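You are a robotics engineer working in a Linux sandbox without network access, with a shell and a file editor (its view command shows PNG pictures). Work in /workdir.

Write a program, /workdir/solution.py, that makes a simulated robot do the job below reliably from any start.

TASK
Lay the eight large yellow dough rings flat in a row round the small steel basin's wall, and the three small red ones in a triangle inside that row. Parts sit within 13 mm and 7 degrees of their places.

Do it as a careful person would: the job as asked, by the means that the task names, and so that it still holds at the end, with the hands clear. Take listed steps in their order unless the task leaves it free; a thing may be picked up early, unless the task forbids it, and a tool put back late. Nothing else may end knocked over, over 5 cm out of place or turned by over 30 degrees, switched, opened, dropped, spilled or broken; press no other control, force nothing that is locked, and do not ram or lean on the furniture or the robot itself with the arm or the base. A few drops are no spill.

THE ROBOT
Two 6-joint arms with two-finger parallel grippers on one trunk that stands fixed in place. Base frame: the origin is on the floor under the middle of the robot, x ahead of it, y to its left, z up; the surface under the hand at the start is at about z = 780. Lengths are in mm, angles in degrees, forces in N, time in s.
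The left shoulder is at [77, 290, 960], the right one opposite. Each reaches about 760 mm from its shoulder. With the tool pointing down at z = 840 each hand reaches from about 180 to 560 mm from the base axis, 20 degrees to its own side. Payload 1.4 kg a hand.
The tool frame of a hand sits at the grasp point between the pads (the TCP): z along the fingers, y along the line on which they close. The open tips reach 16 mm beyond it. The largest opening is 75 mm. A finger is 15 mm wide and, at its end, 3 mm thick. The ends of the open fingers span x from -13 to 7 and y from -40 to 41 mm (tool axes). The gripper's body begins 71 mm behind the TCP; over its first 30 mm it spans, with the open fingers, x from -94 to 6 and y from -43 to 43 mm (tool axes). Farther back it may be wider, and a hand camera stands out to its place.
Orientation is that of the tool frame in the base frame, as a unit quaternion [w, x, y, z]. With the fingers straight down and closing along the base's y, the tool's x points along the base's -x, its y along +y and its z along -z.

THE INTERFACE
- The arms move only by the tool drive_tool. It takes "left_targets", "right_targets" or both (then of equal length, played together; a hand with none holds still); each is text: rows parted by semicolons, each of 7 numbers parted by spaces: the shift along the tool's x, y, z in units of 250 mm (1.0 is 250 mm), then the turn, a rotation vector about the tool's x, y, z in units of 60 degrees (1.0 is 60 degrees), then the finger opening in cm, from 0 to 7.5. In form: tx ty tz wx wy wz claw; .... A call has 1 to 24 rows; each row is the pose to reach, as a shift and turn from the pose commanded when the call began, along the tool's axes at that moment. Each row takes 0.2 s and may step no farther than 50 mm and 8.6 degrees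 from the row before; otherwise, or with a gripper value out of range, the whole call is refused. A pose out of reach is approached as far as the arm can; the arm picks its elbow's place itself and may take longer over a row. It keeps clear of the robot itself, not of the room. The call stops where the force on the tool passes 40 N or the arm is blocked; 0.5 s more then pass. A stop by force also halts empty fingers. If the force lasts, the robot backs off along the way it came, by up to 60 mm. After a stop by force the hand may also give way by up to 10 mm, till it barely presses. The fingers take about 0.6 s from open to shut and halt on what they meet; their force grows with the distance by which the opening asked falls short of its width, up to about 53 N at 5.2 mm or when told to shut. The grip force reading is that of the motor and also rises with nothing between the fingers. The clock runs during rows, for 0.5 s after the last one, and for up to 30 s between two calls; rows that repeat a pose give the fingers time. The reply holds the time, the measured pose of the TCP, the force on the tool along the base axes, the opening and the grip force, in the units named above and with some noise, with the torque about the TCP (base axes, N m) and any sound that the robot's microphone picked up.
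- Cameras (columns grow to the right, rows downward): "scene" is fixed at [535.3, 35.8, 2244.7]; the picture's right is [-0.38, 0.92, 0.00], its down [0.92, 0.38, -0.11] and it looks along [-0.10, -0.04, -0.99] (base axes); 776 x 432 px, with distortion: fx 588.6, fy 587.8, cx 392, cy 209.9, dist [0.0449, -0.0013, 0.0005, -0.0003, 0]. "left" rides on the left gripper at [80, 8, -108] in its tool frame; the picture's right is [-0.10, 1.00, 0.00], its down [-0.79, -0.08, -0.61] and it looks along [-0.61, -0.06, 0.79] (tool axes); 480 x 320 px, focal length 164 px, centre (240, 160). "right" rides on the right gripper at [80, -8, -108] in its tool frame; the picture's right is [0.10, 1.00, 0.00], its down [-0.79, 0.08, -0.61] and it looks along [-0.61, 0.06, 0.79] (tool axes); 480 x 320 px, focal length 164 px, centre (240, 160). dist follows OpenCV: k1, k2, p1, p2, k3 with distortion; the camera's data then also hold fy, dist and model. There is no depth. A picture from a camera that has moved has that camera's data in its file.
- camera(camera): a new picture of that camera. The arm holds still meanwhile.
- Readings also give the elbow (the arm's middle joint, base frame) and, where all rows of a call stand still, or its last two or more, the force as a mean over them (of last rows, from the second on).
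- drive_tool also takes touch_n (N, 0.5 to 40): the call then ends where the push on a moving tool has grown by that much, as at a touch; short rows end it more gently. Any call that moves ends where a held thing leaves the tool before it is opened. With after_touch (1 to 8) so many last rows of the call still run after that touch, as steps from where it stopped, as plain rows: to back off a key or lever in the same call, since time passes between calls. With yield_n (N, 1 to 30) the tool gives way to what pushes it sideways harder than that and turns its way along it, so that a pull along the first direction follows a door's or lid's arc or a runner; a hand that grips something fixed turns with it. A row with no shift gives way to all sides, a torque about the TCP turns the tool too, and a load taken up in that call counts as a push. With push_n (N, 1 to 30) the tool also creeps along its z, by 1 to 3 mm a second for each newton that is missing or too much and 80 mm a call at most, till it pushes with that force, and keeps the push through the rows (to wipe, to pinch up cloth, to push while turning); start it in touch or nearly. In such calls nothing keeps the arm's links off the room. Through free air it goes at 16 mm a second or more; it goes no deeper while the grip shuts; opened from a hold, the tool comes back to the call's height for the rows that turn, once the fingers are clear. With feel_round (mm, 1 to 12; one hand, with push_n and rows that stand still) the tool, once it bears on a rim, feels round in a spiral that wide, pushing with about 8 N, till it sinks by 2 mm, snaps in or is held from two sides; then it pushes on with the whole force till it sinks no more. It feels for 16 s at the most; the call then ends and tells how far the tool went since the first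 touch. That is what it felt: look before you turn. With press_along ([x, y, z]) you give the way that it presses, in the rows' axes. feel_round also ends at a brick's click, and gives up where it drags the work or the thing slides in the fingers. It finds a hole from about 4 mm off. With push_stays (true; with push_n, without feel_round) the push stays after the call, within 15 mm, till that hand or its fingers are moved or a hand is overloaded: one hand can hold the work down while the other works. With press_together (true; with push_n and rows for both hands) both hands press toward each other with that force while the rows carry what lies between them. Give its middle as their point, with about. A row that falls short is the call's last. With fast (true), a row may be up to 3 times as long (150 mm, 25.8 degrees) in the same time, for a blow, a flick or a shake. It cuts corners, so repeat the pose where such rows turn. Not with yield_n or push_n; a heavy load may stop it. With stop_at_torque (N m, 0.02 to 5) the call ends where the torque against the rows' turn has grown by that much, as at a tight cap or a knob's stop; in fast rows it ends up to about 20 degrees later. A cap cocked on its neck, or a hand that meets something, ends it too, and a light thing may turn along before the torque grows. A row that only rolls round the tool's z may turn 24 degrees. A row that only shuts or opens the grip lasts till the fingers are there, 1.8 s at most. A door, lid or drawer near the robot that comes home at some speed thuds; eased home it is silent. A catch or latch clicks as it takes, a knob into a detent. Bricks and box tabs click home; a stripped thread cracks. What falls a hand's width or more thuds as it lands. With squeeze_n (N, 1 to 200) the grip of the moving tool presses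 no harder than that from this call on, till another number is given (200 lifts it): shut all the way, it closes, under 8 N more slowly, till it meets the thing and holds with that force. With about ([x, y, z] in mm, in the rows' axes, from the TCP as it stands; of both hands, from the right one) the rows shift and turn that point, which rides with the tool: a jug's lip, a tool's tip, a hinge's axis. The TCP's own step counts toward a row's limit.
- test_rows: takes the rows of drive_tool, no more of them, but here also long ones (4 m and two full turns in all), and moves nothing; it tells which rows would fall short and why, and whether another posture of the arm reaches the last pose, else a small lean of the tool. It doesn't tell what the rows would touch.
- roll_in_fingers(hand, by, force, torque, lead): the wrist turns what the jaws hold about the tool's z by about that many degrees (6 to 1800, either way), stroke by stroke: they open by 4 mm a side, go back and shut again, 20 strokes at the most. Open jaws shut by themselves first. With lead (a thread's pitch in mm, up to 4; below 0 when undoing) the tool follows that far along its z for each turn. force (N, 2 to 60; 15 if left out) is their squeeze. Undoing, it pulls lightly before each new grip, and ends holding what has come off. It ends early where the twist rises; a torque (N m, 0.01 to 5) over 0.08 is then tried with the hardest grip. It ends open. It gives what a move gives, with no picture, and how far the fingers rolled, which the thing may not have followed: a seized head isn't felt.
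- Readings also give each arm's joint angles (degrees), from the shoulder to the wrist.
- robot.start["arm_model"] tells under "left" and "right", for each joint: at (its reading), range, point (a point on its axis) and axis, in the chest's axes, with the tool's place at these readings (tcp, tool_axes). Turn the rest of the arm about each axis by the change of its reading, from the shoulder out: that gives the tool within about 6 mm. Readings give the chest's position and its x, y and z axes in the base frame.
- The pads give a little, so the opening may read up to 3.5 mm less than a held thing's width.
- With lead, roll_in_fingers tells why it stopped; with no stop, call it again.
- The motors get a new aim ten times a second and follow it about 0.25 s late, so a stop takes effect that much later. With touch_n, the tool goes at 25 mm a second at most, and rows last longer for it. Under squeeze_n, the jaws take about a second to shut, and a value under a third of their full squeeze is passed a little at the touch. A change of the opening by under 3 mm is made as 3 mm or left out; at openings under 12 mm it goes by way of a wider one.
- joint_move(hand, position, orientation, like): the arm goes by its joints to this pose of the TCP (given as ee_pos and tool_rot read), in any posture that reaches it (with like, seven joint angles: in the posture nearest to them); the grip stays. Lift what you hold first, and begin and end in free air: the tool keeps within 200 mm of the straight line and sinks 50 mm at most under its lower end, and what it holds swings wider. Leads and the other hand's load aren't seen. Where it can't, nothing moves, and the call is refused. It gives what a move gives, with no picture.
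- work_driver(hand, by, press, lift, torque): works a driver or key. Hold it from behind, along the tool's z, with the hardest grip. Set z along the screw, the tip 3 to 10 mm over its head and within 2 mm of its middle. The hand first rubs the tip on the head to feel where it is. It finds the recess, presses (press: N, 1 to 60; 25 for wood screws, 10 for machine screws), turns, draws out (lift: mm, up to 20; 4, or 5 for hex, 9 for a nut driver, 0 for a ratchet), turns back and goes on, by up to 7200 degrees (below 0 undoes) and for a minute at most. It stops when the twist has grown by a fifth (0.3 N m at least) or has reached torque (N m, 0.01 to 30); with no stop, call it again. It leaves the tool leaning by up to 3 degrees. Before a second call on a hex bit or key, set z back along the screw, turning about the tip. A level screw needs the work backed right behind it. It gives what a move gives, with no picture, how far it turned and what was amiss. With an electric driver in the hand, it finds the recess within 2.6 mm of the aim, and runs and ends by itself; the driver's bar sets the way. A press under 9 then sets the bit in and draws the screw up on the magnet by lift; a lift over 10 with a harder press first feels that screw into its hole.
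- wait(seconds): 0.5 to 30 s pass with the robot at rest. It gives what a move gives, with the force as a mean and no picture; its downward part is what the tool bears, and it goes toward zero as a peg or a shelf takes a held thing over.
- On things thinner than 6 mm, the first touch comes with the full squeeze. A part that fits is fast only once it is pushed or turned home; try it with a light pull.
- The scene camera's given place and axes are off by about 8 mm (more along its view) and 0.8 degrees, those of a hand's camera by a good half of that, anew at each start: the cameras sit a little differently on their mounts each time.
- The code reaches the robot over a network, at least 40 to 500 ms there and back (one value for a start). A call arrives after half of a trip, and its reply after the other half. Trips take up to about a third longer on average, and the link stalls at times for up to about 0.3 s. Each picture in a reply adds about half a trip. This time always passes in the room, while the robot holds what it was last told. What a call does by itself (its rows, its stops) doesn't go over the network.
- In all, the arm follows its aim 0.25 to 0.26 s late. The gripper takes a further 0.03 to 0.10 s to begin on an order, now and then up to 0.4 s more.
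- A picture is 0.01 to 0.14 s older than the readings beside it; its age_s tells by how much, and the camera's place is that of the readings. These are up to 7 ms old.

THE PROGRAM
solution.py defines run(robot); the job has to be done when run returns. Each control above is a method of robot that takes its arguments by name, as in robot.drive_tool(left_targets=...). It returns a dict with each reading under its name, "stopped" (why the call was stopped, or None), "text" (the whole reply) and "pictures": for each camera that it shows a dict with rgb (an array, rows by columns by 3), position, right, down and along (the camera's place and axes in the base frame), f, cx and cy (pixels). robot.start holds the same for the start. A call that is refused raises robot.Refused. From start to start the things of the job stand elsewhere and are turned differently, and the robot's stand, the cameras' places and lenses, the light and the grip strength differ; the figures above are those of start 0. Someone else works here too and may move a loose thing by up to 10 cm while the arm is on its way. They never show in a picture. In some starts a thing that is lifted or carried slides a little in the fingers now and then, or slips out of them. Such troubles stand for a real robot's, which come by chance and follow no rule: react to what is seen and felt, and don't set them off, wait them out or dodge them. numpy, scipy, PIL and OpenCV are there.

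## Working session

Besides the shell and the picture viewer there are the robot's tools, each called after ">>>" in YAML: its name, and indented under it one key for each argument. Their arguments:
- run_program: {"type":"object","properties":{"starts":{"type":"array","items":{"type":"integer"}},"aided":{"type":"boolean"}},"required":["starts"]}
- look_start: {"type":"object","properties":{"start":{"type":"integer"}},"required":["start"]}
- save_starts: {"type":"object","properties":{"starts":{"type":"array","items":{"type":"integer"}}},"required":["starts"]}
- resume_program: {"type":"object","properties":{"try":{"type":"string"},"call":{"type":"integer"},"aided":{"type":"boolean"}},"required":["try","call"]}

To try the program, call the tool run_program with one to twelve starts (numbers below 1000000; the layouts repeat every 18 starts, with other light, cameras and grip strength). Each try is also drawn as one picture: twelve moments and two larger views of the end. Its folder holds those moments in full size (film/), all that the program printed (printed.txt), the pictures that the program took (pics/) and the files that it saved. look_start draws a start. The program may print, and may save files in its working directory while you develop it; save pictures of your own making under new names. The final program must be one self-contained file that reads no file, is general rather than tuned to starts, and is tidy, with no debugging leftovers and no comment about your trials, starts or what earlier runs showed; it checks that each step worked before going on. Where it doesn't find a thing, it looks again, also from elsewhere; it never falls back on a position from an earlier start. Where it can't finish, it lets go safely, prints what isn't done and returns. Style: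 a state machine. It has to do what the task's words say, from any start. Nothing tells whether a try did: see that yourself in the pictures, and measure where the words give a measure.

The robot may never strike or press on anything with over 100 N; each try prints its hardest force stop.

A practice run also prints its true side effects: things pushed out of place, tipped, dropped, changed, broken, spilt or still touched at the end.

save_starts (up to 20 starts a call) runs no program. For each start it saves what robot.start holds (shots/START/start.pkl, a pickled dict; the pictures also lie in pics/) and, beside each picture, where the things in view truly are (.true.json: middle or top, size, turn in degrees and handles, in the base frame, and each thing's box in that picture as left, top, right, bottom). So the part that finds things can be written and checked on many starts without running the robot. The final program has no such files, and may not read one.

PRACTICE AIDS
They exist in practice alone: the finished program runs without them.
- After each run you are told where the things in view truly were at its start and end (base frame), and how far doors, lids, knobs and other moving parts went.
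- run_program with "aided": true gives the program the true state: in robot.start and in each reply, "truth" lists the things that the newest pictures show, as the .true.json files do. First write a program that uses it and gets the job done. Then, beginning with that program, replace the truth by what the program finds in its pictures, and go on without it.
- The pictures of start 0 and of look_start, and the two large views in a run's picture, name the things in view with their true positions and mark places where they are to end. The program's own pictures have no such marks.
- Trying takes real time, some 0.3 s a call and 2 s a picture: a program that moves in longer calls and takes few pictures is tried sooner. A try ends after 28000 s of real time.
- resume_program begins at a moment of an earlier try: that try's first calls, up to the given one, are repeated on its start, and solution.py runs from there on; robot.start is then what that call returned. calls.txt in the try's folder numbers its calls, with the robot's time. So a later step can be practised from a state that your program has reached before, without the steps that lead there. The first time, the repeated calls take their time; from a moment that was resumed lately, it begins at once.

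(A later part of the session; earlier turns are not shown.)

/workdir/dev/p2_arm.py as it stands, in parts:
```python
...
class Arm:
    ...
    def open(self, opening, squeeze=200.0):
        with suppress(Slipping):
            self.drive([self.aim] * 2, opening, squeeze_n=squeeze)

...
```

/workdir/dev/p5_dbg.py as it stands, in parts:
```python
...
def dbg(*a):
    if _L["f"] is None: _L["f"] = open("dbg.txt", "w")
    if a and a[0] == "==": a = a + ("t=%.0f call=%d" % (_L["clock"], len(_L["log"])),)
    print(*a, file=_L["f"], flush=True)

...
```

```bash
cd /workdir; cat dev/p3_plan.py
```

```text
# ---------------------------------------------------------------------------- the table

def opened(mask, size):
    """A mask without its parts that are narrower than so many cells."""
    return ndimage.binary_opening(mask, np.ones((size, size)))


def cells_of(mask):
    return np.argwhere(mask)[:, ::-1].astype(np.int32)


class Table:
    """What a scene picture shows: the basin, the boards, the rings and any other things."""

    def __init__(self, view, basin):
        self.basin = basin                    # the middle of its rim
        self.phase = dict.fromkeys(COUNT, 0.0)            # how the row and the triangle are turned
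        grid = self.grid = Grid(*WORKSPACE)
        yellowness, redness, light = (np.nan_to_num(grid.resample(view, image, BOARD_Z))
                                      for image in (view.yellowness, view.redness, view.rgb[..., 1]))
        cloth = (yellowness > view.cloth - 0.13) & (abs(redness) < 0.1)
        redness -= np.median(redness[cloth])
        cloth &= (redness > -0.03) | (light > 0.8 * np.median(light[cloth]))
        top = np.zeros(cloth.shape, np.uint8)
        cv2.fillConvexPoly(top, cv2.convexHull(cells_of(opened(cloth, 7))), 1)
        covered = (top == 1) & ~cloth & (apart(grid.xy, basin[:2]) > RIM_RADIUS + 10) & (redness < 0.3)

        wood = opened(covered & (redness > 0.04) & (yellowness < view.cloth - 0.1), 4)
        grain = ndimage.gaussian_gradient_magnitude(light, 1) / (light + 1)
        labels, count = ndimage.label(wood)
        boards = np.zeros(wood.shape, np.uint8)
        for label in range(1, count + 1):
            part = labels == label
            box = cv2.minAreaRect(cells_of(part))
            plain = np.median(grain[part]) < 0.032
            if plain and min(box[1]) * grid.CELL > 60 and part.sum() > 0.45 * np.prod(box[1]):
                cv2.fillConvexPoly(boards, np.int32(np.round(16 * cv2.boxPoints(box))), 1, shift=4)
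        outside, inside = (ndimage.distance_transform_edt(boards == value) for value in (0, 1))
        self.off_board = ndimage.gaussian_filter((outside - inside) * grid.CELL, 1.5)
        others = opened(covered & (self.off_board > 8), 15) | (light == 0)      # or what is out of sight
        self.others = ndimage.binary_dilation(others, iterations=12)

        self.rings = []
        view.allow_for_glare(basin)
        for ring in find_rings(view, grid, self.resting, (30, 30, 1.5), 6.0):
            if self.lacks(ring.kind):
                self.rings.append(self.resting(ring.kind, ring.centre))

    def inherit(self, earlier):
        """Take over what was known of the rings that have not moved, or that this picture misses."""
        for old in earlier.rings:
            ring = self.ring_at(old.kind, old.centre, 18)
            if ring:
                ring.tries = max(ring.tries, old.tries)
                if old.examined and apart(ring.centre, old.centre) < 8:
                    ring.centre[2], ring.normal = old.centre[2], old.normal
                    ring.examined, ring.faulty = True, old.faulty
            elif self.lacks(old.kind):
                self.rings.append(old)
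        for kind, phase in earlier.phase.items():
            centres = [ring.centre for ring in self.rings if ring.kind == kind and self.holds(ring.centre)]
            self.phase[kind] = max([phase] + [bearing(centre - self.basin) for centre in centres], key=lambda turned:
                                   sum(apart(self.places(kind, turned), c).min() < TOLERANCE for c in centres))

    def take_in(self, seen):
        """Bring the rings on the boards up to date with those that a hand camera has seen."""
        for ring in seen:
            if self.holds(ring.centre):       # the steel mirrors rings that aren't there
                continue
            known = self.ring_at(ring.kind, ring.centre, 12)
            if known:
                known.centre = at_height(ring.centre, known.centre[2])
            else:
                self.rings.append(self.resting(ring.kind, ring.centre))

    def ring_at(self, kind, point, within):
        return next((ring for ring in self.rings if ring.kind == kind and apart(ring.centre, point) < within), None)

    def lacks(self, kind):
        return sum(ring.kind == kind for ring in self.rings) < COUNT[kind]

    def holds(self, point):
        """Whether a point lies over the basin."""
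        return apart(point, self.basin) < RIM_RADIUS

    def resting(self, kind, point):
        """A ring as it would lie at a point: flat, or leaning on a board's edge."""
        point = at_height(point, TABLE_Z + TUBE)
        beyond = self.grid.look_up(self.off_board, point)
        if self.holds(point):
            return Ring(kind, at_height(point, FLOOR_Z + TUBE))
        if beyond < 0:
            return Ring(kind, at_height(point, BOARD_Z + TUBE))
        if beyond > RADIUS[kind] + 2:
            return Ring(kind, point)
        around = spokes(UP, 12)
        away = unit(self.grid.look_up(self.off_board, point + 8 * around) @ around)
        lean = np.arctan2(BOARD_Z - TABLE_Z, RADIUS[kind] + beyond)
        return Ring(kind, point + UP * RADIUS[kind] * np.sin(lean), UP * np.cos(lean) + away * np.sin(lean))

    def seat(self, ring, normal):
        """Set how a ring leans, and with that how high its middle lies."""
        by_edge = abs(self.grid.look_up(self.off_board, ring.centre)) < ring.width / 2 + 4
        propped = by_edge or self.gaps(ring.kind, ring.centre, ring).min() < 0
        if angle_between(normal, UP) < 10 or not propped:
            ring.normal, base = UP, self.height(ring.centre + 8 * spokes(UP, 4)).max()
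        else:
            ring.normal, base = normal, self.height(ring.centre + ring.radius * unit(at_height(normal, 0)))
        ring.centre = at_height(ring.centre, base + TUBE + ring.radius * norm(ring.normal[:2]))
        ring.examined = True

    def height(self, points):
        """Of the floor, board or cloth under points."""
        outside = np.where(self.grid.look_up(self.off_board, points) < 3, BOARD_Z, TABLE_Z)
        return np.where(self.holds(points), FLOOR_Z, outside)

    def wall_distance(self, points):
        """From points to the basin's wall, taken in a section through its middle."""
        foot, top = np.array([FLOOR_RADIUS + RIM_TUBE, FLOOR_Z]), np.array([RIM_RADIUS, RIM_Z])
        offset = np.stack([apart(points, self.basin), points[..., 2]], -1) - foot
        part = np.clip(offset @ (top - foot) / np.sum((top - foot) ** 2), 0, 1)
        return norm(offset - part[..., None] * (top - foot)) - RIM_TUBE

    def places(self, kind, phase=None):
        """Where the rings of a kind belong."""
        angles = (self.phase[kind] if phase is None else phase) + 360 * np.arange(COUNT[kind]) / COUNT[kind]
        return at_height(self.basin, FLOOR_Z + TUBE) + PATTERN[kind] * heading(angles)

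    def is_placed(self, ring):
        return not ring.faulty and apart(self.places(ring.kind), ring.centre).min() < TOLERANCE

    def is_doubtful(self, ring):
        """Whether a ring lies in its place, but so close to the wall or another that it may rest on it."""
        wall, *others = self.gaps(ring.kind, ring.centre, ring)
        return self.is_placed(ring) and not ring.examined and min(wall + 3, *others, 1) < 0.5

    def shows(self, point):
        """Whether the middle of the basin or of a ring is at a point."""
        return any(apart(point, middle) < 6 for middle in [self.basin] + [ring.centre for ring in self.rings])

    def free_places(self, kind):
        """The places that still want a ring, the farthest from the robot first."""
        placed = [ring for ring in self.rings if ring.kind == kind and self.is_placed(ring)]
        free = [place for place in self.places(kind) if all(apart(place, ring.centre) > TOLERANCE for ring in placed)]
        return sorted(free, key=lambda place: -norm(place[:2]))

    def gaps(self, kind, points, but=None):
        """For a ring at each point: its gap to the basin's wall (first) and to each other ring."""
        outer = RADIUS[kind] + TUBE
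        wall = np.where(self.holds(points), FLOOR_RADIUS - outer - apart(points, self.basin), 50.0)
        return np.array([wall] + [apart(points, ring.centre) - outer - ring.radius - TUBE
                                  for ring in self.rings if ring is not but])

    def roomiest(self, kind, place, but=None):
        """The point near a place that leaves a ring room all round, and its least gap."""
        steps = np.arange(-6, 6.1, 0.5)
        shifts = corners((steps, steps, [0]))
        shifts = shifts[norm(shifts) <= 6]
        gaps = self.gaps(kind, place + shifts, but)
        best = np.argmin(excess(1 - gaps[0], 1) + excess(3 - gaps[1:], 1).sum(0) + excess(norm(shifts), 2))
        return place + shifts[best], gaps[:, best].min()

    def spare_spots(self, kind, but=None):
        """Points on the bare boards and in the basin where a ring can be laid aside."""
        cells = self.grid.xy[::12, ::12][self.off_board[::12, ::12] < -RADIUS[kind] - 8]
        spots = [at_height(cell, BOARD_Z + TUBE) for cell in cells]
        spots += [at_height(self.basin, FLOOR_Z + TUBE) + shift
                  for shift in np.vstack([np.zeros(3), 30 * spokes(UP, 6), 60 * spokes(UP, 12)])]
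        return [spot for spot in spots if self.gaps(kind, spot, but).min() > 8]


# ---------------------------------------------------------------------------- planning

DETOUR_COST = 6.0                             # of laying a ring down on the way
CLOSING, SLANT, _ = corners((np.arange(0, 360, 6), np.arange(-45, 46, 5), [0])).T
POSTURES = about(2, CLOSING) @ about(1, SLANT) @ DOWNWARD     # all with the fingertips level


@dataclass
class Grips:
    """Ways for a hand to hold a ring across its width; each field has one entry for each way."""
    rotation: np.ndarray
    position: np.ndarray
    normal: np.ndarray                        # the ring's normal in the tool frame
    cost: np.ndarray

    def __getitem__(self, index):
        return Grips(*(values[index] for values in vars(self).values()))

    def best(self, count):
        order = np.argsort(self.cost)[:count]
        return self[order[np.isfinite(self.cost[order])]]


def approach_opening(table, ring):
    return ring.width + (8 if table.holds(ring.centre) else 16)


def find_grips(arm, table, ring, picking, but, pinch_x=PINCH_X):
    """The ways to take a ring where it lies, or to lay one there; but is the ring that moves."""
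    rotation = turn(unit(np.cross(UP, ring.normal)) * np.radians(ring.tilt)) @ POSTURES
    opening = approach_opening(table, ring) if picking else GRIP[ring.kind] + 3

    # The fingers go as far past the middle of the strand as the surface under them lets them.
    ends = np.vstack([fingertips(opening), fingertips(GRIP[ring.kind])]) - (pinch_x, 0, TIP_Z)
    ends = ring.centre + ends @ rotation.swapaxes(1, 2)
    surface = np.maximum(table.height(ends), ring.centre[2] - TUBE if ring.tilt < 10 else TABLE_Z)
    depth = np.minimum((ends[..., 2] - surface).min(1) / np.maximum(-rotation[:, 2, 2], 0.1), 6.0)
    position = ring.centre - rotation[:, :, 0] * pinch_x - rotation[:, :, 2] * (TIP_Z - depth)[:, None]

    normal = ring.normal @ rotation
    cost = excess(angle_between(-rotation[:, :, 2], UP), 30)
    if picking:
        cost += excess(abs(SLANT), 35) + excess(4 - depth, 2)
        cost += excess(angle_between(normal, unit(arm.mount - FINGERTIP)) - 45, 14)
    cost[depth < (0.5 if picking else -3)] = np.inf
    above = position + (TRAVEL_Z + TUBE - ring.centre[2]) * UP
    cost += np.maximum(arm.strain(position, rotation), arm.strain(above, rotation))
    grips = Grips(rotation, position, normal, cost).best(600)

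    hand = np.vstack([finger(opening, -1).reshape(-1, 3), finger(opening, 1).reshape(-1, 3),
                      corners(BODY), corners(CAMERA), corners(WRIST)])
    points = grips.position[:, None] + hand @ grips.rotation.swapaxes(1, 2)
    tips, upper = points[:, hand[:, 2] > -10], points[:, hand[:, 2] < -10]
    clear = (upper[..., 2] - table.height(upper)).min(1)
    if apart(ring.centre, table.basin) < RIM_RADIUS + 150:
        clear = np.minimum(clear, table.wall_distance(points).min(1))
    for other in table.rings:
        if other is not but and apart(other.centre, ring.centre) < 100:
            clear = np.minimum(clear, other.distance(tips).min(1))
    over_others = table.grid.look_up(table.others, points[:, ::4]).sum(1)
    grips.cost += np.where(clear > 0, excess(7 - clear, 2.5), np.inf) + np.sqrt(4 * over_others)
    return grips.best(300)


def pair_up(picks, drops):
    """The cheapest pick for any of the drops, and that cost; a ring keeps its slant in the fingers."""
    if not len(picks.cost) or not len(drops.cost):
        return None, np.inf
    slant = np.degrees(np.arccos(np.clip(picks.normal @ drops.normal.T, -1, 1)))
    cost = picks.cost[:, None] + drops.cost + np.where(slant < 42, excess(slant, 12), np.inf)
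    best = np.argmin(cost.min(1))
    return picks[best], cost[best].min()


@dataclass
class Transfer:
    """A ring's way to a place."""
    arm: Arm
    ring: Ring
    place: np.ndarray
    grip: Grips
    cost: float


def cheapest(transfers):
    best = min(transfers, key=lambda transfer: transfer.cost, default=None)
    return best if best and np.isfinite(best.cost) else None


def plan_transfer(arms, table, rings, place):
    """The best transfer of one of these rings to a place, or to a spot on the way there; or None.

    With place None, the ring is only to be laid aside.
    """
    kind, moved = rings[0].kind, rings[0] if len(rings) == 1 else None
    picks = {(arm, ring): find_grips(arm, table, ring, True, ring) for arm in arms for ring in rings}

    def grips_at(point, picking):
        return {arm: find_grips(arm, table, Ring(kind, point), picking, moved) for arm in arms}

    def transfers_to(point, drops, extra):
        for (arm, ring), ways in picks.items():
            grip, cost = pair_up(ways, drops[arm])
            yield Transfer(arm, ring, point, grip, cost + extra + 2 * ring.tries * (moved is None))

    options = []
    if place is not None:
        drops = grips_at(place, False)
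        options = list(transfers_to(place, drops, 0.0))
        if cheapest(options) and cheapest(options).cost < DETOUR_COST + 1:
            return cheapest(options)
    spots = [spot for spot in table.spare_spots(kind, moved) if all(apart(spot, r.centre) > 20 for r in rings)]
    spots = [spot for spot in spots if place is not None or not table.holds(spot)]
    shared = sorted(spots, key=lambda spot: max(apart(spot, arm.kinematics.base) for arm in arms))[:6]
    for spot in shared + sorted(spots, key=lambda spot: apart(spot, rings[0].centre))[:3]:
        onward = 0.0
        if place is not None:
            onward = min(pair_up(ways, drops[arm])[1] for arm, ways in grips_at(spot, True).items())
        options += transfers_to(spot, grips_at(spot, False), onward + DETOUR_COST)
    return cheapest(options)


def plan_drop(arm, table, place):
    """The tool's axes for laying the held ring flat at a place, or None."""
    drops = find_grips(arm, table, Ring(arm.held.kind, place), False, None, arm.held.centre[0])
    drops.cost += excess(angle_between(drops.normal, arm.held.normal), 12)
    return next(iter(drops.best(1).rotation), None)


def viewpoint(arm, table, point, roll, distance=270.0):
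    """A pose from which the hand camera sees a point just beyond the fingers, or None."""
    pitch, yaw, turned = corners((np.arange(-40, 21, 5), np.arange(-30, 31, 10), roll + np.arange(-60, 61, 20))).T
    rotation = posture(bearing(point - arm.kinematics.base), pitch, yaw, turned)
    sight = arm.mount + distance * arm.mount_axes @ unit(np.array([0, -0.27, 1]))
    position = point - rotation @ sight
    slant = angle_between(rotation @ (arm.mount - sight), UP)
    cost = arm.strain(position, rotation) + excess(slant, 20) + excess(abs(turned - roll), 25) + excess(abs(yaw), 25)
    lowest = position[:, 2] + (rotation[:, 2] @ fingertips(75.0).T).min(1)
    cost[(lowest < TRAVEL_Z) | (apart(position, arm.kinematics.base) < 200)] = np.inf
    if table:
        hand = position[:, None] + np.vstack([corners(BODY), corners(CAMERA)]) @ rotation.swapaxes(1, 2)
        cost += table.grid.look_up(table.others, hand).sum(1)
    best = np.argmin(cost)
    return (position[best], rotation[best]) if np.isfinite(cost[best]) else None
```

```bash
cd /workdir; cat dev/p4_job.py dev/p5_dbg.py
```

```text
# ---------------------------------------------------------------------------- the job

State = Enum("State", "SURVEY CALIBRATE SEARCH DECIDE APPROACH GRASP CARRY LAY INSPECT RECOVER FINISH DONE")
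MOST_VISITS = {State.SURVEY: 90, State.CALIBRATE: 5, State.CARRY: 80, State.RECOVER: 20}
MOST_TRIES = 8                                # for each ring
STAGES = (26.0, 13.0)                         # on its way down, the hand stops to look at these heights
RELEASE = 4.0                                 # the fingers open so much wider than a ring


def match(seen, known):
    """Pair the things that a hand camera shows with known ones, allowing for a common shift."""
    pairs = [(a, b) for a in seen for b in known if a.kind == b.kind and apart(a.centre, b.centre) < 90]
    if not pairs:
        return []
    shifts = np.array([b.centre - a.centre for a, b in pairs])
    agree = apart(shifts[:, None], shifts) < 15
    best = np.argmax(agree.sum(1) - norm(shifts) / 40)
    return [pair for pair, fits in zip(pairs, agree[best]) if fits]


class Job:
    """The state machine: each state is a method that returns the next state."""

    def __init__(self, robot):
        self.robot = robot
        self.arms = []
        self.arms += [Arm(robot, side, self.arms) for side in ("left", "right")]
        self.table = None
        self.transfer = None                  # the one under way
        self.rotation = self.target = None    # how and where its ring is to be set down
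        self.tried_places = []
        self.searched = set()
        self.calibrated = False

    def run(self):
        state, visits = State.SURVEY, Counter()
        while state is not State.DONE:
            visits[state] += 1
            if visits[state] > MOST_VISITS.get(state, np.inf):
                state = State.FINISH
            dbg("==", state.name)  #DBG
            try:
                state = getattr(self, state.name.lower())()
            except (Stopped, self.robot.Refused) as reason:
                print(f"{state.name.lower()} was cut short: {reason}")
                state = State.RECOVER

    # Finding things

    def survey(self):
        """With both arms out of the way, see what lies where."""
        for arm in self.arms:
            arm.park()
            arm.refit()
        for _ in range(3):
            view = View(self.robot.camera(camera="scene")["pictures"]["scene"])
            rim = find_basin(view, Grid(*WORKSPACE), (30, 30, 1.5))
            if rim:
                break
        else:
            rim = next(filter(None, (find_basin(*picture, (30, 30, 5)) for picture in self.sweep())), None)
        if not rim:
            print("The basin is nowhere to be seen.")
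            self.table = None
            return State.FINISH
        table = Table(view, at_height(rim.centre, RIM_Z))
        if self.table:
            table.inherit(self.table)
        self.table = table
        dbg_table(table)  #DBG
        if not self.calibrated:               # it holds only if none of its landmarks was moved meanwhile
            self.calibrated = all(arm.landmarks and all(table.shows(place) for *_, place in arm.landmarks)
                                  for arm in self.arms)
        return State.DECIDE if self.calibrated else State.CALIBRATE

    def sweep(self):
        """Hand camera pictures of all the table within reach, each with a grid for its middle."""
        for arm in self.arms:
            inward = -np.sign(arm.kinematics.base[1])
            for azimuth, radius in ((35, 380), (30, 560), (0, 540), (0, 350), (-25, 380)):
                point = at_height(arm.kinematics.base + radius * heading(inward * azimuth), TABLE_Z)
                pose = viewpoint(arm, self.table, point, 0.0)
                if pose:
                    arm.travel(*pose)
                    yield arm.look(), Grid(point - 200, point + 200)
            arm.park()

    def search(self):
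        """Look with the hand cameras for rings that the scene camera doesn't show."""
        table = self.table
        for view, grid in self.sweep():
            for ring in find_rings(view, grid, table.resting, (30, 30, 8), 30.0):
                near = any(other.kind == ring.kind and apart(other.centre, ring.centre) < 15 for other in table.rings)
                if table.lacks(ring.kind) and not near:
                    table.seat(ring, ring.normal)
                    table.rings.append(replace(ring, sightings=[]))
            if not any(map(table.lacks, COUNT)):
                break
        return State.SURVEY

    def calibrate(self):
        """Learn how each arm's readings and camera sit in the scene camera's frame."""
        table = self.table
        for arm in self.arms:
            arm.forget()
            own = [ring.centre for ring in table.rings if ring.centre[1] * arm.kinematics.base[1] > 0]
            middle = np.mean(own, 0) if own else at_height(arm.kinematics.base + (380, 0, 0), BOARD_Z)
            between = (middle + table.basin) / 2
            aims = (table.basin, 0), (middle, -60), (middle, 60), (between, 0), (between, -50), (between, 50)
            for count, (point, roll) in enumerate(aims):
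                pose = viewpoint(arm, table, point, roll)
                if not pose or (count >= 4 and arm.knows_fingertips()):
                    continue
                if arm.opening < 75.0:
                    arm.open(75.0)
                arm.travel(*pose)
                view = arm.look()
                if not arm.knows_fingertips():
                    arm.sight_fingertips(view)
                    arm.fit_mount()
                self.take_bearings(arm, view, point)
            arm.park()
        return State.SURVEY

    def take_bearings(self, arm, view, point, least=1):
        """Refit an arm's frame to all that its view shows round a point; tells whether that was enough."""
        table, grid = self.table, Grid(point - 230, point + 230)
        seen = [*find_rings(view, grid, table.resting, (30, 30, 30), 15.0), find_basin(view, grid, (30, 30, 30))]
        pairs = match(list(filter(None, seen)), table.rings + [Ring("steel", table.basin)])
        if len(pairs) >= least:
            for thing, known in pairs:
                arm.note(view, thing, known.centre)
            arm.refit()
        dbg(arm.side, "seen", len(seen) - 1, "rim", seen[-1] and seen[-1].centre, "pairs", len(pairs), "tips", [len(r) for r in arm.tip_rays.values()], "mount", arm.mount - arm.given_mount, "offsets", arm.offsets, arm.shift)  #DBG
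        return len(pairs) >= least

    def look(self, arm):
        """A hand camera's picture, and the basin's rim if it is seen near its known place."""
        view, basin = arm.look(), self.table.basin
        rim = apart(view.position, basin) < 260 and locate_basin(view, basin, 10.0, (6, 6, 3))
        if not rim or apart(rim.centre, basin) > 18:
            return view, None
        view.allow_for_glare(rim.centre)
        return view, rim

    # Choosing

    def decide(self):
        """Choose the next transfer: the yellow row first, and rings astray in the basin before others."""
        table = self.table
        if any(map(table.is_doubtful, table.rings)):
            return State.INSPECT
        for kind in COUNT:
            places = table.free_places(kind)
            loose = [ring for ring in table.rings
                     if ring.kind == kind and not table.is_placed(ring) and ring.tries < MOST_TRIES]
            strays = [ring for ring in loose if table.holds(ring.centre)]
            outside = [ring for ring in loose if ring not in strays]
            choices = [([ring], place) for ring in strays for place in places + [None]]
            choices += [(outside, place) for place in places if outside]
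            for rings, place in choices:
                if place is None or table.roomiest(kind, place, rings[0])[1] > -3:
                    self.transfer = plan_transfer(self.arms, table, rings, place)
                    if self.transfer:
                        dbg_transfer(self.transfer, place)  #DBG
                        return State.APPROACH
            if places and table.lacks(kind) and kind not in self.searched:
                self.searched.add(kind)
                return State.SEARCH
            if places and loose and self.make_room(kind, places[0]):
                return State.DECIDE
        return State.FINISH

    def make_room(self, kind, place):
        """Mark the placed ring that crowds a place most for laying anew; tells whether there is one."""
        gaps = self.table.gaps(kind, place)[1:]
        crowding = [(gap, ring) for gap, ring in zip(gaps, self.table.rings)
                    if gap < 0 and self.table.is_placed(ring) and ring.tries < MOST_TRIES]
        if crowding:
            ring = min(crowding, key=lambda entry: entry[0])[1]
            ring.faulty = ring.examined = True
        return bool(crowding)

    # Picking up

    def approach(self):
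        """Hover over the ring and see how it lies; plan anew where that is not as was thought."""
        arm, ring = self.transfer.arm, self.transfer.ring
        ring.tries += 1
        arm.open(approach_opening(self.table, ring))
        for attempt in range(4):
            grip, normal, height = self.transfer.grip, ring.normal, ring.centre[2]
            arm.hover(grip.position, grip.rotation)
            view, _ = self.look(arm)
            seen = locate_ring(view, ring, 15.0, (10, 10, 5))
            dbg_seen("hover", arm, ring, seen)  #DBG
            if not seen:
                if attempt == 0 and self.take_bearings(arm, view, ring.centre, 2):
                    continue
                self.table.rings.remove(ring)
                break
            self.table.seat(ring, seen.normal)
            arm.note(view, seen, ring.centre)
            arm.anchor(view, seen, ring.centre)
            ring.sightings = [(view, ring.centre)] + seen.sightings[1:]
            if angle_between(normal, ring.normal) < 6 and abs(height - ring.centre[2]) < 2:
                return State.GRASP
            self.transfer = plan_transfer([arm], self.table, [ring], self.transfer.place)
            if not self.transfer:
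                break
            dbg_transfer(self.transfer, None)  #DBG
        return State.SURVEY

    def grasp(self):
        """Lower the fingers on both sides of the ring, close them lightly and lift it."""
        arm, ring, grip = self.transfer.arm, self.transfer.ring, self.transfer.grip
        if self.straddle():
            arm.take(ring.in_tool(grip.position, grip.rotation))
            self.table.rings.remove(ring)
            self.tried_places = []
            arm.refit()
            arm.rise()
            if arm.check_held(self.look(arm)[0]):
                return State.CARRY
            self.table.rings.append(replace(ring, examined=False))
        arm.let_go(approach_opening(self.table, ring))
        return State.SURVEY

    def straddle(self):
        """Bring the open fingers down by sight; tells whether the ring now lies between them."""
        arm, ring, grip = self.transfer.arm, self.transfer.ring, self.transfer.grip
        sighted = False
        for height in STAGES:
            arm.lower(grip.position + height * upward(grip.rotation), grip.rotation)
            view, _ = self.look(arm)
            seen = locate_ring(view, ring, 7.5, (5, 5, 3), 8.0)
            dbg_seen("low %d miss %s" % (height, (arm.pose()[0] - grip.position - height * upward(grip.rotation)) @ grip.rotation), arm, ring, seen)  #DBG
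            if seen:
                arm.anchor(view, seen, ring.centre)
                sighted = True
        if not sighted:
            return False
        flat = ring.tilt < 10
        touched = arm.touch_down(grip.position, grip.rotation, 4.0 if flat else 1.0)
        dbg("  down", (arm.pose()[0] - grip.position) @ grip.rotation, touched, "bend %.0f" % arm.kinematics.margins(arm.joints)[ELBOW])  #DBG
        if arm.pose()[0][2] > grip.position[2] + 7:       # a finger stands on something
            return False
        if flat and touched:
            arm.note_touch(ring.centre[2] - TUBE)
        return True

    # Setting down

    def carry(self):
        """Bring the ring over its place."""
        arm, place = self.transfer.arm, self.transfer.place
        self.rotation = plan_drop(arm, self.table, place)
        if self.rotation is not None:
            dbg_drop(arm, self.table, place, self.rotation)  #DBG
            arm.hover(arm.over(place, self.rotation, 0), self.rotation)
            if self.line_up():
                return State.LAY
        return self.divert()

    def line_up(self):
        """Look at the place and its neighbours, and choose the very point; tells whether all is well."""
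        arm, place, table = self.transfer.arm, self.transfer.place, self.table
        view, rim = self.look(arm)
        if not arm.check_held(view):
            raise Stopped("the ring is no longer in the fingers")
        if table.holds(place):
            dbg("  rim", rim and rim.centre - table.basin)  #DBG
            if not rim:
                return False
            arm.note(view, rim, table.basin)
            arm.anchor(view, rim, table.basin)
        seen = find_rings(view, Grid(place - 100, place + 100), table.resting, (6, 6, 1.5), 5.0)
        dbg_neighbours(table, seen)  #DBG
        table.take_in(seen)
        self.target, gap = table.roomiest(arm.held.kind, place)
        dbg("  target", self.target - place, "gap %.1f" % gap)  #DBG
        return gap > -4

    def divert(self):
        """The place can't be used: head for a spare spot on a board instead."""
        transfer, table = self.transfer, self.table
        self.tried_places.append(transfer.place)
        spots = [spot for spot in table.spare_spots(transfer.ring.kind) if not table.holds(spot)
                 and all(apart(spot, tried) > 30 for tried in self.tried_places)]
        if not spots:
            self.put_back()
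            return State.SURVEY
        transfer.place = min(spots, key=lambda spot: apart(spot, transfer.ring.centre))
        transfer.arm.refit()
        return State.CARRY

    def lay(self):
        """Lower the ring by sight, set it down and let go."""
        arm, rotation = self.transfer.arm, self.rotation
        for height in STAGES:
            arm.lower(arm.over(self.target, rotation, height), rotation)
            dbg("  low %d miss" % height, arm.pose()[0] - arm.over(self.target, rotation, height))  #DBG
            if not self.line_up():
                arm.rise()
                return self.divert()
        touched = arm.touch_down(arm.over(self.target, rotation, 0), rotation, 3.0)
        dbg("  laid", arm.pose()[0] - arm.over(self.target, rotation, 0), touched, "bend %.0f" % arm.kinematics.margins(arm.joints)[ELBOW])  #DBG
        self.table.rings.append(Ring(arm.held.kind, self.target, tries=self.transfer.ring.tries))
        arm.let_go(arm.held.width + RELEASE)
        dbg_laid(self)  #DBG
        return State.SURVEY

    def put_back(self):
        """Set the held ring down where it was taken from."""
        arm, grip = self.transfer.arm, self.transfer.grip
        arm.refit()
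        arm.hover(grip.position, grip.rotation)
        arm.touch_down(grip.position, grip.rotation, 0.0)
        arm.let_go(arm.held.width + RELEASE)

    # Checking

    def inspect(self):
        """See from several sides whether the rings that lie close to something lie flat."""
        table = self.table
        rings = list(filter(table.is_doubtful, table.rings))
        middle = np.mean([ring.centre for ring in rings], 0)
        arm = min(self.arms, key=lambda arm: apart(arm.kinematics.base, middle))
        views = []
        for pose in filter(None, (viewpoint(arm, table, middle, roll, 235.0) for roll in (-70, 0, 70))):
            arm.travel(*pose)
            view, rim = self.look(arm)
            if rim:
                arm.anchor(view, rim, table.basin)
                views.append(view)
        for ring in rings:
            ring.examined = True
            seen = list(filter(None, (locate_ring(view, ring, 7.5, (5, 5, 3), 5.0) for view in views)))
            if len(seen) > 1:
                normal = fit_outline(ring.kind, [one.sightings[0] for one in seen], UP, (5, 5, 3), 20.0)[1]
                dbg_inspect(table, ring, seen, normal)  #DBG
                if angle_between(normal, UP) > 6:
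                    ring.faulty = True
                    table.seat(ring, normal)
        return State.SURVEY

    def recover(self):
        """After a stop: get clear, and go on with the ring if it is still in the fingers."""
        for arm in self.arms:
            if arm.held and arm.check_held(self.look(arm)[0]):
                arm.rise()
                return self.divert()
            if not arm.parked:
                arm.let_go(arm.held.width + RELEASE if arm.held else arm.opening)
        return State.SURVEY

    def finish(self):
        """Leave the hands empty and clear, and say what is not done."""
        for arm in self.arms:
            try:
                if arm.held:
                    self.put_back()
                arm.park()
            except (Stopped, self.robot.Refused) as reason:
                print(f"The {arm.side} hand could not be brought clear: {reason}")
        missing = {kind: len(self.table.free_places(kind)) if self.table else count for kind, count in COUNT.items()}
        for kind, count in missing.items():
            if count:
                print(f"Not done: {count} of the {COUNT[kind]} {kind} rings are not flat in their places.")
        if not any(missing.values()):
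            print("All rings lie in their places.")
        return State.DONE


def run(robot):
    Job(robot).run()


# ---- development wrapper
import pickle, time, traceback
np.set_printoptions(precision=1, suppress=True, linewidth=200)
LIMIT = 1500
_L = {"log": [], "truth": {}, "clock": 0.0, "f": None, "t0": time.time()}

def dbg(*a):
    if _L["f"] is None: _L["f"] = open("dbg.txt", "w")
    if a and a[0] == "==": a = a + ("t=%.0f call=%d" % (_L["clock"], len(_L["log"])),)
    print(*a, file=_L["f"], flush=True)

def _true(kind, point):
    """True ring nearest to a table-frame point; returns it with its centre in the table frame."""
    off = _L.get("off")
    c = [x for x in _L["truth"].get("last", []) if "dough ring" in x["name"] and kind in x["name"]]
    if off is None or not c: return None
    x = min(c, key=lambda x: apart(off(np.array(x["centre"])), point))
    return off(np.array(x["centre"])), x["tilt"]

def dbg_table(t):
    T = _L["truth"].get("last", [])
    s = ""
    b = [x for x in T if "small steel basin" in x["name"]]
    if b:
        b = np.array(b[0]["centre"]); d = at_height(t.basin - b, 0)
        B = np.array([x["centre"] for x in T if "dough ring" in x["name"]]); A = np.array([r.centre for r in t.rings])
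        if "off" not in _L:
            D = apart(A[:, None], B + d); j = D.argmin(1); ok = D.min(1) < 25
            za, zb = A[ok, 0] + 1j * A[ok, 1], B[j[ok], 0] + 1j * B[j[ok], 1]
            k = np.linalg.lstsq(np.c_[zb, np.ones(len(zb))], za, rcond=None)[0]
            _L["off"] = lambda p: np.array([(k[0] * (p[0] + 1j * p[1]) + k[1]).real, (k[0] * (p[0] + 1j * p[1]) + k[1]).imag, p[2]])
            dbg("  scene scale %.4f turn %.2f" % (abs(k[0]), np.angle(k[0], deg=True)))
        s = "basin err %s TRUE " % (t.basin - _L["off"](b))[:2] + " ".join("r%.1f/a%.0f/z%.1f/t%.0f" % (apart(c, b), bearing(c - b), c[2], x["tilt"]) for x in T if "dough ring" in x["name"] for c in [np.array(x["centre"])] if apart(c, b) < 119)
    if _L.get("laid") and "off" in _L:
        kind, target, R, b0 = _L.pop("laid"); x = _true(kind, target)
        if x: dbg("  LAYERR", kind, "basin" if apart(target, b0) < 119 else "board", (x[0] - target) @ R, "tilt %.0f" % x[1], "basin moved %.1f" % apart(b0, t.basin))
    dbg("  table", t.basin[:2], len(t.rings), "placed", sum(map(t.is_placed, t.rings)), "phase", {k: round(float(v)) for k, v in t.phase.items()}, s)
    dbg("   in basin", " ".join("r%.1f/a%.0f%s" % (apart(r.centre, t.basin), bearing(r.centre - t.basin), "F" * r.faulty) for r in t.rings if t.holds(r.centre)))

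def dbg_transfer(t, place):
    a = t.arm; j = a.solve(t.grip.position, t.grip.rotation); w = (a.kinematics.gearing @ j + a.kinematics.zero)[3:]
    dbg("  transfer", a.side, t.ring.kind, t.ring.centre, "tilt %.0f" % t.ring.tilt, "->", t.place, "" if place is None or place is t.place else "RELAY", "cost %.1f" % t.cost, "slant %.0f" % np.degrees(np.arcsin(t.grip.normal[0])), "wrist", w, "tries", t.ring.tries)

def dbg_drop(arm, t, place, R):
    j = arm.solve(arm.over(place, R, 0), R); w = (arm.kinematics.gearing @ j + arm.kinematics.zero)[3:]
    dbg("  drop wrist", w, "closing vs radial %.0f" % ((bearing(R[:, 1]) - bearing(place - t.basin) + 90) % 180 - 90), "back vs inward %.0f" % angle_between(unit(at_height(R[:, 0], 0)), unit(at_height(place - t.basin, 0))), "ring tilt %.0f" % arm.held.carried(np.zeros(3), R).tilt, "clear wall %.1f rings %.1f" % _clear(arm, t, place, R))

def _clear(arm, t, place, R):
    p = arm.over(place, R, 0); pts = p + np.vstack([finger(GRIP[arm.held.kind], s).reshape(-1, 3) for s in (-1, 1)]) @ R.T
    return t.wall_distance(pts).min(), min([r.distance(pts).min() for r in t.rings] + [99])

def dbg_seen(tag, arm, ring, seen):
    x = _true(ring.kind, ring.centre)
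    dbg(" ", tag, "NONE" if seen is None else "d %s tilt %.0f dir %.0f q %.2f" % (seen.centre - ring.centre, seen.tilt, bearing(seen.normal), seen.quality), "guess tilt %.0f dir %.0f" % (ring.tilt, bearing(ring.normal)), "" if x is None else "true d %s tilt %.0f" % (x[0] - ring.centre, x[1]))

def dbg_held(arm, g, seen):
    p, R = arm.pose(); h = seen.in_tool(p, R) if seen else None
    x = _true(g.kind, g.carried(p, R).centre)
    dbg("  held", g.centre, np.degrees(np.arcsin(g.normal[:2])), "->", "NONE" if h is None else "d %s %s q %.2f" % (h.centre - g.centre, np.degrees(np.arcsin(h.normal[:2]) - np.arcsin(g.normal[:2])), seen.quality), "sq %.1f w %.1f" % (arm.squeeze, arm.width), "exp tilt %.0f" % g.carried(p, R).tilt, "" if x is None else "true d %s tilt %.0f" % ((x[0] - p) @ R - g.centre, x[1]))

def dbg_neighbours(t, seen):
    out = []
    for r in seen:
        x = _true(r.kind, r.centre); k = t.ring_at(r.kind, r.centre, 12)
        out.append("%s%s q%.1f" % ("NEW" if k is None else "", r.centre - (x[0] if x else k.centre if k else 0), r.quality))
    if out: dbg("  near", *out)

def dbg_inspect(t, ring, seen, normal):
    x = _true(ring.kind, ring.centre)
    dbg("  inspect", ring.kind, "n", len(seen), "tilt %.1f" % angle_between(normal, UP), "single", np.array([s.tilt for s in seen]), "q", np.array([s.quality * 10 for s in seen]), "gaps", np.sort(t.gaps(ring.kind, ring.centre, ring))[:2], "" if x is None else "true tilt %.1f" % x[1])

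def dbg_laid(job):
    _L["laid"] = (job.transfer.ring.kind, job.target.copy(), job.rotation, job.table.basin.copy())

class _Spy:
    def __init__(self, robot):
        self._r, self.start, self.Refused = robot, robot.start, robot.Refused
    def __getattr__(self, name):
        def call(**kw):
            r = getattr(self._r, name)(**kw)
            _L["clock"] = r.get("clock", _L["clock"])
            if r.get("truth"):
                T = r["truth"]; _L["truth"]["last"] = T.get("things", T) if isinstance(T, dict) else T
            _L["log"].append((name, kw, r))
            if _L["clock"] > LIMIT: raise KeyError("dev limit")
            if r.get("stopped"): dbg("  STOPPED", name, r["stopped"][:90])
            return r
        return call

def run(robot):
    try:
        _L["job"] = Job(_Spy(robot)); _L["job"].run()
    except Exception:
        dbg(traceback.format_exc()); print(traceback.format_exc()[-300:])
    finally:
        print("clock %.0f calls %d real %.0f" % (_L["clock"], len(_L["log"]), time.time() - _L["t0"]))
        pickle.dump((robot.start, _L["log"]), open("log.pkl", "wb"))
```

```bash
cd /workdir; cat dev/x_close.py; cat dev/an_close.py; ls runs | tail -30; ls runs/041_start113
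```

```text
def run(robot):
    job=_L["job"]=Job(_Spy(robot)); rng=np.random.default_rng()
    try:
        job.survey()
        while not job.calibrated: job.calibrate(); job.survey()
        def step(arm,o,**kw):
            t=_L["clock"]; s=""
            try: arm.drive([arm.aim],o,**kw)
            except Slipping: s="!"
            return "%.1f/%.1f%s(%.1f)"%(arm.width,arm.squeeze,s,_L["clock"]-t)
        for kind,arm,n in (("red",job.arms[1],0),("red",job.arms[1],1),("yellow",job.arms[0],1),("yellow",job.arms[0],3)):
            ring=sorted([r for r in job.table.rings if r.kind==kind],key=lambda r:-r.centre[1])[n]
            place=job.table.free_places(kind)[-1]
            job.transfer=plan_transfer([arm],job.table,[ring],place); dbg_transfer(job.transfer,place)
            if job.approach() is not State.GRASP: continue
            grip=job.transfer.grip
            if not job.straddle(): dbg("no straddle"); arm.rise(); job.survey(); continue
            for block in range(4):
                if block:
                    arm.open(ring.width+8); arm.lower(grip.position+9*UP,grip.rotation); arm.touch_down(grip.position,grip.rotation,4.0)
                for c in range(6):
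                    T={"red":34.2,"yellow":49.9}[kind]+rng.uniform(-0.9,0.9)
                    out=[step(arm,T+5.6)]
                    for i in range(2): out.append(step(arm,arm.width-2.1))
                    if c%3==2: out.append("h"+step(arm,arm.width))
                    dbg("    CLOSE",kind,*out,"z%.1f"%(arm.pose()[0]-grip.position)[2])
            arm.open(ring.width+8); arm.refit(); arm.rise(); job.survey()
    except Exception:
        dbg(traceback.format_exc()); print(traceback.format_exc()[-300:])
    print("clock %.0f"%_L["clock"])
import re,sys,glob,numpy as np
R=[]
for d in sorted(glob.glob('/workdir/runs/%s_*'%sys.argv[1])):
    for l in open(d+'/dbg.txt'):
        if 'transfer' in l: n=0
        if 'CLOSE' not in l: continue
        n+=1
        kind=l.split()[1]
        S=[(float(a),float(b),c=='!',float(t)) for a,b,c,t in re.findall(r'([\d.]+)/([\d.]+)(!?)\(([\d.]+)\)',l)]
        bad=False
        for i in (1,2):
            dw=S[i][0]-S[i-1][0]; an=not(-3.35<dw<-2.35) or S[i][1]>3.5 or S[i][3]>1.75
            R.append((kind=='red',i,S[i-1][0],S[i-1][1],dw,S[i][1],S[i][2],an)); bad|=an
        if len(S)>3 and abs(S[3][0]-S[2][0])>0.5: bad=True
        if bad: print(d[-8:],n,l.strip()[6:])
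R=np.array(R,float)
for k in (1,0):
    for i in (1,2):
        s=R[(R[:,0]==k)&(R[:,1]==i)]
        print('red' if k else 'yellow','step',i,' '.join('f0 %.1f-%.1f: %d/%d'%(a,b,s[(s[:,3]>=a)&(s[:,3]<b),7].sum(),((s[:,3]>=a)&(s[:,3]<b)).sum()) for a,b in((0,.3),(.3,.8),(.8,1.3),(1.3,99))))
038_start41
038_start5
038_start59
038_start77
038_start95
039_start131
040_start113
040_start131
040_start149
040_start167
040_start185
040_start203
040_start23
040_start41
040_start5
040_start59
040_start77
040_start95
041_start113
041_start131
041_start149
041_start167
041_start185
041_start203
041_start23
041_start41
041_start5
041_start59
041_start77
041_start95
calls.txt
dbg.txt
film
film.png
pics
printed.txt
solution.py
```

```bash
cd /workdir; python dev/an_close.py 041 | grep -v yellow | cut -c1-150 | head -90
```

```text
start113 2 red 39.4/0.0(1.1) 36.5/0.5(1.4) 33.1/2.3(1.1) z4.2
start113 4 red 39.1/0.1(1.1) 36.5/1.3(1.4) 32.9/2.6(1.1) z4.2
start113 10 red 39.6/0.1(0.9) 36.7/0.2(1.4) 33.1/1.4(1.2) z4.5
start113 13 red 39.6/0.0(1.2) 36.5/0.7(1.4) 33.1/2.1(0.9) z4.3
start113 14 red 39.1/0.0(1.1) 36.2/0.2(1.5) 32.6/1.7(0.9) z4.4
start113 16 red 39.8/0.1(1.1) 36.7/0.1(1.5) 33.1/1.7(1.1) z4.4
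start113 22 red 40.3/0.0(1.3) 37.2/0.1(1.4) 35.0/0.1(1.7) z5.2
start131 1 red 40.5/0.1(1.2) 37.4/0.0(0.9) 35.7/0.0(1.7) z4.4
start131 3 red 39.0/0.0(1.0) 35.9/0.3(1.5) 32.5/2.5(0.9) h32.5/2.2(1.0) z4.4
start131 3 red 39.7/0.0(1.0) 36.9/0.4(0.9) 34.6/0.1(1.7) h34.6/1.2(0.9) z2.0
start149 4 red 38.8/0.1(1.0) 35.8/0.1(1.0) 33.8/0.1(1.7) z3.8
start149 6 red 39.2/0.1(1.0) 36.4/1.0(1.5) 34.6/0.0(1.7) h34.6/0.6(1.0) z5.6
start185 10 red 38.5/0.0(1.1) 35.5/1.4(1.5) 33.3/2.1!(1.1) z5.0
start185 13 red 40.0/0.1(1.2) 37.4/0.5(0.9) 35.9/0.1(1.3) z4.1
start185 23 red 40.3/0.1(0.9) 37.4/0.0(1.4) 35.9/0.2(1.5) z1.9
start203 6 red 39.6/0.1(1.0) 36.8/0.6(1.5) 33.2/2.1(1.1) h33.2/2.0(1.0) z4.7
start203 7 red 39.2/0.0(1.2) 36.4/1.1(1.5) 32.8/2.5(1.1) z5.1
start203 8 red 38.8/0.1(1.2) 36.0/1.3(1.5) 32.4/2.5(1.0) z5.3
start203 9 red 39.6/0.0(1.2) 36.8/1.4(0.9) 33.2/1.6(1.0) h33.2/2.0(1.0) z5.4
start203 10 red 39.2/0.0(1.2) 36.4/1.0(1.0) 32.8/2.3(1.2) z5.4
start203 11 red 39.6/0.0(1.2) 36.8/0.4(1.5) 33.2/1.7(1.2) z5.4
start203 13 red 39.2/0.1(1.3) 36.4/0.7(1.5) 32.8/2.3(1.2) z5.2
start203 15 red 39.2/0.1(1.1) 36.4/1.2(1.0) 32.8/2.4(1.0) h32.8/2.6(1.0) z5.5
start203 16 red 39.6/0.0(1.0) 36.8/0.1(1.0) 33.2/1.9(1.1) z5.5
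start203 17 red 39.2/0.2(1.2) 36.4/0.8(1.0) 32.8/2.2(1.0) z5.5
start203 1 red 39.6/0.1(1.2) 36.8/1.0(1.4) 33.2/1.6(1.2) z3.4
start203 3 red 39.2/0.1(1.2) 36.4/1.2(1.5) 32.8/1.9(1.2) h32.8/2.0(0.9) z3.5
start203 8 red 39.2/0.2(1.3) 36.4/1.2(1.5) 32.8/1.5(1.2) z3.5
start203 10 red 39.2/0.0(1.2) 36.4/1.0(1.4) 32.8/1.6(1.2) z3.6
start203 11 red 39.6/0.2(1.2) 36.8/0.2(0.9) 33.2/1.7(1.0) z3.6
start203 14 red 39.6/0.0(1.2) 36.8/0.3(1.5) 33.2/1.8(1.2) z3.4
start203 15 red 39.2/0.1(1.1) 36.4/1.3(1.0) 32.8/2.2(1.2) h32.8/2.4(1.0) z3.4
start203 16 red 39.6/0.1(1.1) 36.8/0.5(1.5) 33.2/1.9(1.0) z3.4
start203 19 red 39.6/0.0(1.1) 36.8/0.8(1.5) 33.2/1.6(1.0) z3.4
start203 21 red 39.6/0.2(1.0) 36.8/0.4(1.5) 33.2/2.1(1.1) h33.2/1.6(1.0) z3.7
start203 22 red 39.2/0.2(1.2) 36.4/0.2(1.0) 32.8/1.8(1.2) z3.7
start203 23 red 39.6/0.0(1.2) 36.8/0.7(1.5) 33.2/1.9(1.1) z3.8
start203 24 red 39.2/0.0(1.0) 36.4/0.8(1.0) 34.8/0.1(1.7) h34.8/0.1(1.0) z3.8
_start95 1 red 39.5/0.1(1.0) 36.6/0.3(0.8) 33.0/2.1(0.8) z4.0
_start95 6 red 39.8/0.1(0.9) 36.8/0.1(1.4) 33.1/1.3(1.0) h33.3/1.2(0.8) z3.8
_start95 7 red 39.0/0.1(1.0) 36.2/1.1(1.4) 32.6/2.4(1.0) z3.7
_start95 8 red 39.7/0.0(1.0) 36.8/0.5(0.8) 33.1/1.8(0.9) z3.7
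_start95 11 red 39.5/0.0(1.0) 36.6/0.5(0.7) 33.0/1.6(1.1) z3.7
_start95 16 red 39.8/0.0(1.0) 36.8/0.1(1.3) 33.1/1.7(1.0) z4.0
_start95 17 red 39.0/0.0(0.8) 36.3/1.1(0.8) 32.6/1.7(0.8) z4.0
_start95 19 red 39.8/0.1(1.0) 36.8/0.6(1.4) 33.3/1.9(0.8) z4.0
_start95 23 red 39.7/0.1(0.8) 36.8/0.3(0.8) 33.1/1.6(1.0) z3.9
_start95 1 red 39.4/0.0(1.0) 36.5/1.0(1.3) 33.0/2.1(0.8) z1.0
_start95 3 red 39.2/0.0(0.8) 36.5/1.3(0.8) 33.0/2.0(1.0) h33.0/2.6(0.8) z1.0
_start95 4 red 38.9/0.1(1.0) 36.2/1.6(0.8) 34.6/0.0(1.5) z1.1
red step 1 f0 0.0-0.3: 0/547 f0 0.3-0.8: 0/2 f0 0.8-1.3: 0/3 f0 1.3-99.0: 0/0
red step 2 f0 0.0-0.3: 12/281 f0 0.3-0.8: 17/129 f0 0.8-1.3: 14/102 f0 1.3-99.0: 7/40
```

```bash
cd /workdir; cat > dev/an_zero.py <<'E'
import re,sys,glob,numpy as np
import matplotlib; matplotlib.use('Agg'); import matplotlib.pyplot as plt
fig,ax=plt.subplots(4,6,figsize=(20,12)); ax=ax.ravel()
for k,d in enumerate(sorted(glob.glob('/workdir/runs/%s_*'%sys.argv[1]))):
    R=[];g=0
    for l in open(d+'/dbg.txt'):
        if 'transfer' in l: g+=1
        if 'CLOSE' not in l: continue
        S=[(float(a),float(b)) for a,b,c,t in re.findall(r'([\d.]+)/([\d.]+)(!?)\(([\d.]+)\)',l)]
        for i in (1,2): R.append(('red' in l,g,i,*S[i]))
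    R=np.array(R,float)
    for j,red in enumerate((1,0)):
        s=R[R[:,0]==red]; a=ax[2*k+j]; a.scatter(s[:,3],s[:,4],c=s[:,1]%2,s=10,cmap='bwr'); a.set_title(d[-8:]); a.set_ylim(0,3); a.grid()
        a.set_xlim((32,38) if red else (47.5,53.5))
plt.tight_layout(); plt.savefig('/workdir/pics/zero.png',dpi=70)
E
python dev/an_zero.py 041
```

```text
Traceback (most recent call last):
  File "/workdir/dev/an_zero.py", line 2, in <module>
    import matplotlib; matplotlib.use('Agg'); import matplotlib.pyplot as plt
    ^^^^^^^^^^^^^^^^^
ModuleNotFoundError: No module named 'matplotlib'
```

```bash
cd /workdir; cat > dev/an_zero.py <<'E'
import re,sys,glob,numpy as np
for k,d in enumerate(sorted(glob.glob('/workdir/runs/%s_*'%sys.argv[1]))):
    R=[];g=0
    for l in open(d+'/dbg.txt'):
        if 'transfer' in l: g+=1
        if 'CLOSE' not in l: continue
        S=[(float(a),float(b)) for a,b,c,t in re.findall(r'([\d.]+)/([\d.]+)(!?)\(([\d.]+)\)',l)]
        for i in (0,1,2): R.append(('red' in l,g,i,*S[i]))
    R=np.array(R,float)
    for g in (1,2):
        s=R[(R[:,1]==g)]
        print(d[-8:],g,' '.join('%4.1f:%s'%(a,'%.1f-%.1f'%tuple(np.percentile(q,[10,90])) if len(q) else '       ') for a in np.arange(32.5,38,1.0) for q in [s[(s[:,3]>=a)&(s[:,3]<a+1),4]]), ' | hold z', )
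E
python dev/an_zero.py 041
```

```text
start113 1 32.5:        33.5:        34.5:        35.5:        36.5:        37.5:         | hold z
start113 2 32.5:        33.5:        34.5:        35.5:        36.5:        37.5:         | hold z
start131 1 32.5:1.3-2.3 33.5:0.3-1.1 34.5:1.0-1.5 35.5:0.0-0.2 36.5:0.0-0.1 37.5:0.0-0.0  | hold z
start131 2 32.5:1.1-2.1 33.5:0.4-1.3 34.5:0.1-1.3 35.5:0.0-0.8 36.5:0.0-0.2 37.5:0.0-0.6  | hold z
start149 1 32.5:1.0-1.5 33.5:0.1-1.4 34.5:1.0-1.5 35.5:0.0-0.5 36.5:0.1-0.1 37.5:0.0-0.6  | hold z
start149 2 32.5:0.9-1.0 33.5:0.2-1.3 34.5:0.0-0.9 35.5:0.0-0.9 36.5:0.0-1.0 37.5:0.0-0.3  | hold z
start167 1 32.5:1.5-2.4 33.5:1.2-2.1 34.5:0.8-1.2 35.5:0.2-1.0 36.5:0.1-0.9 37.5:0.0-0.2  | hold z
start167 2 32.5:1.2-1.6 33.5:0.7-1.6 34.5:0.9-1.2 35.5:0.5-1.2 36.5:0.0-0.9 37.5:0.0-0.0  | hold z
start185 1 32.5:2.1-2.1 33.5:1.4-2.0 34.5:0.9-1.7 35.5:0.4-1.2 36.5:0.2-1.0 37.5:0.1-0.6  | hold z
start185 2 32.5:1.8-2.2 33.5:0.9-1.6 34.5:0.7-1.7 35.5:0.5-1.4 36.5:0.0-0.9 37.5:0.0-0.0  | hold z
start203 1 32.5:1.6-2.5 33.5:0.2-1.8 34.5:1.2-1.5 35.5:0.1-1.3 36.5:0.1-0.9 37.5:0.0-0.0  | hold z
start203 2 32.5:1.5-2.1 33.5:0.9-1.5 34.5:0.1-0.1 35.5:0.6-1.2 36.5:0.0-0.8 37.5:         | hold z
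_start23 1 32.5:2.4-2.4 33.5:1.3-2.2 34.5:0.9-1.6 35.5:0.2-1.1 36.5:0.1-1.0 37.5:0.1-0.9  | hold z
_start23 2 32.5:1.9-1.9 33.5:0.9-1.7 34.5:0.8-1.4 35.5:0.2-0.9 36.5:0.0-1.0 37.5:0.0-0.1  | hold z
_start41 1 32.5:        33.5:1.4-2.5 34.5:1.1-1.6 35.5:0.3-1.1 36.5:0.3-0.9 37.5:0.0-0.6  | hold z
_start41 2 32.5:1.4-1.8 33.5:0.9-2.0 34.5:0.7-1.4 35.5:0.8-1.2 36.5:0.0-1.1 37.5:0.0-0.1  | hold z
1_start5 1 32.5:1.3-1.3 33.5:1.0-2.2 34.5:1.1-2.0 35.5:1.1-2.0 36.5:0.0-1.4 37.5:0.0-0.1  | hold z
1_start5 2 32.5:        33.5:1.3-1.9 34.5:0.9-1.5 35.5:0.4-1.3 36.5:0.0-1.1 37.5:0.0-0.1  | hold z
_start59 1 32.5:        33.5:1.2-2.2 34.5:1.4-1.5 35.5:0.3-0.8 36.5:0.1-0.9 37.5:0.2-0.6  | hold z
_start59 2 32.5:1.6-2.6 33.5:1.6-2.3 34.5:1.0-1.9 35.5:0.3-1.0 36.5:0.3-0.8 37.5:0.2-0.6  | hold z
_start77 1 32.5:1.4-2.6 33.5:1.0-1.6 34.5:0.9-1.4 35.5:0.5-1.1 36.5:0.0-0.9 37.5:0.0-0.1  | hold z
_start77 2 32.5:2.0-2.0 33.5:1.3-2.6 34.5:1.4-2.4 35.5:1.1-1.4 36.5:0.0-2.1 37.5:0.2-0.9  | hold z
_start95 1 32.5:1.5-2.2 33.5:0.7-1.6 34.5:0.6-1.4 35.5:1.1-1.1 36.5:0.0-0.5 37.5:0.0-0.1  | hold z
_start95 2 32.5:0.6-2.0 33.5:0.7-1.4 34.5:0.2-1.3 35.5:0.0-0.8 36.5:0.0-0.6 37.5:0.0-0.0  | hold z
```

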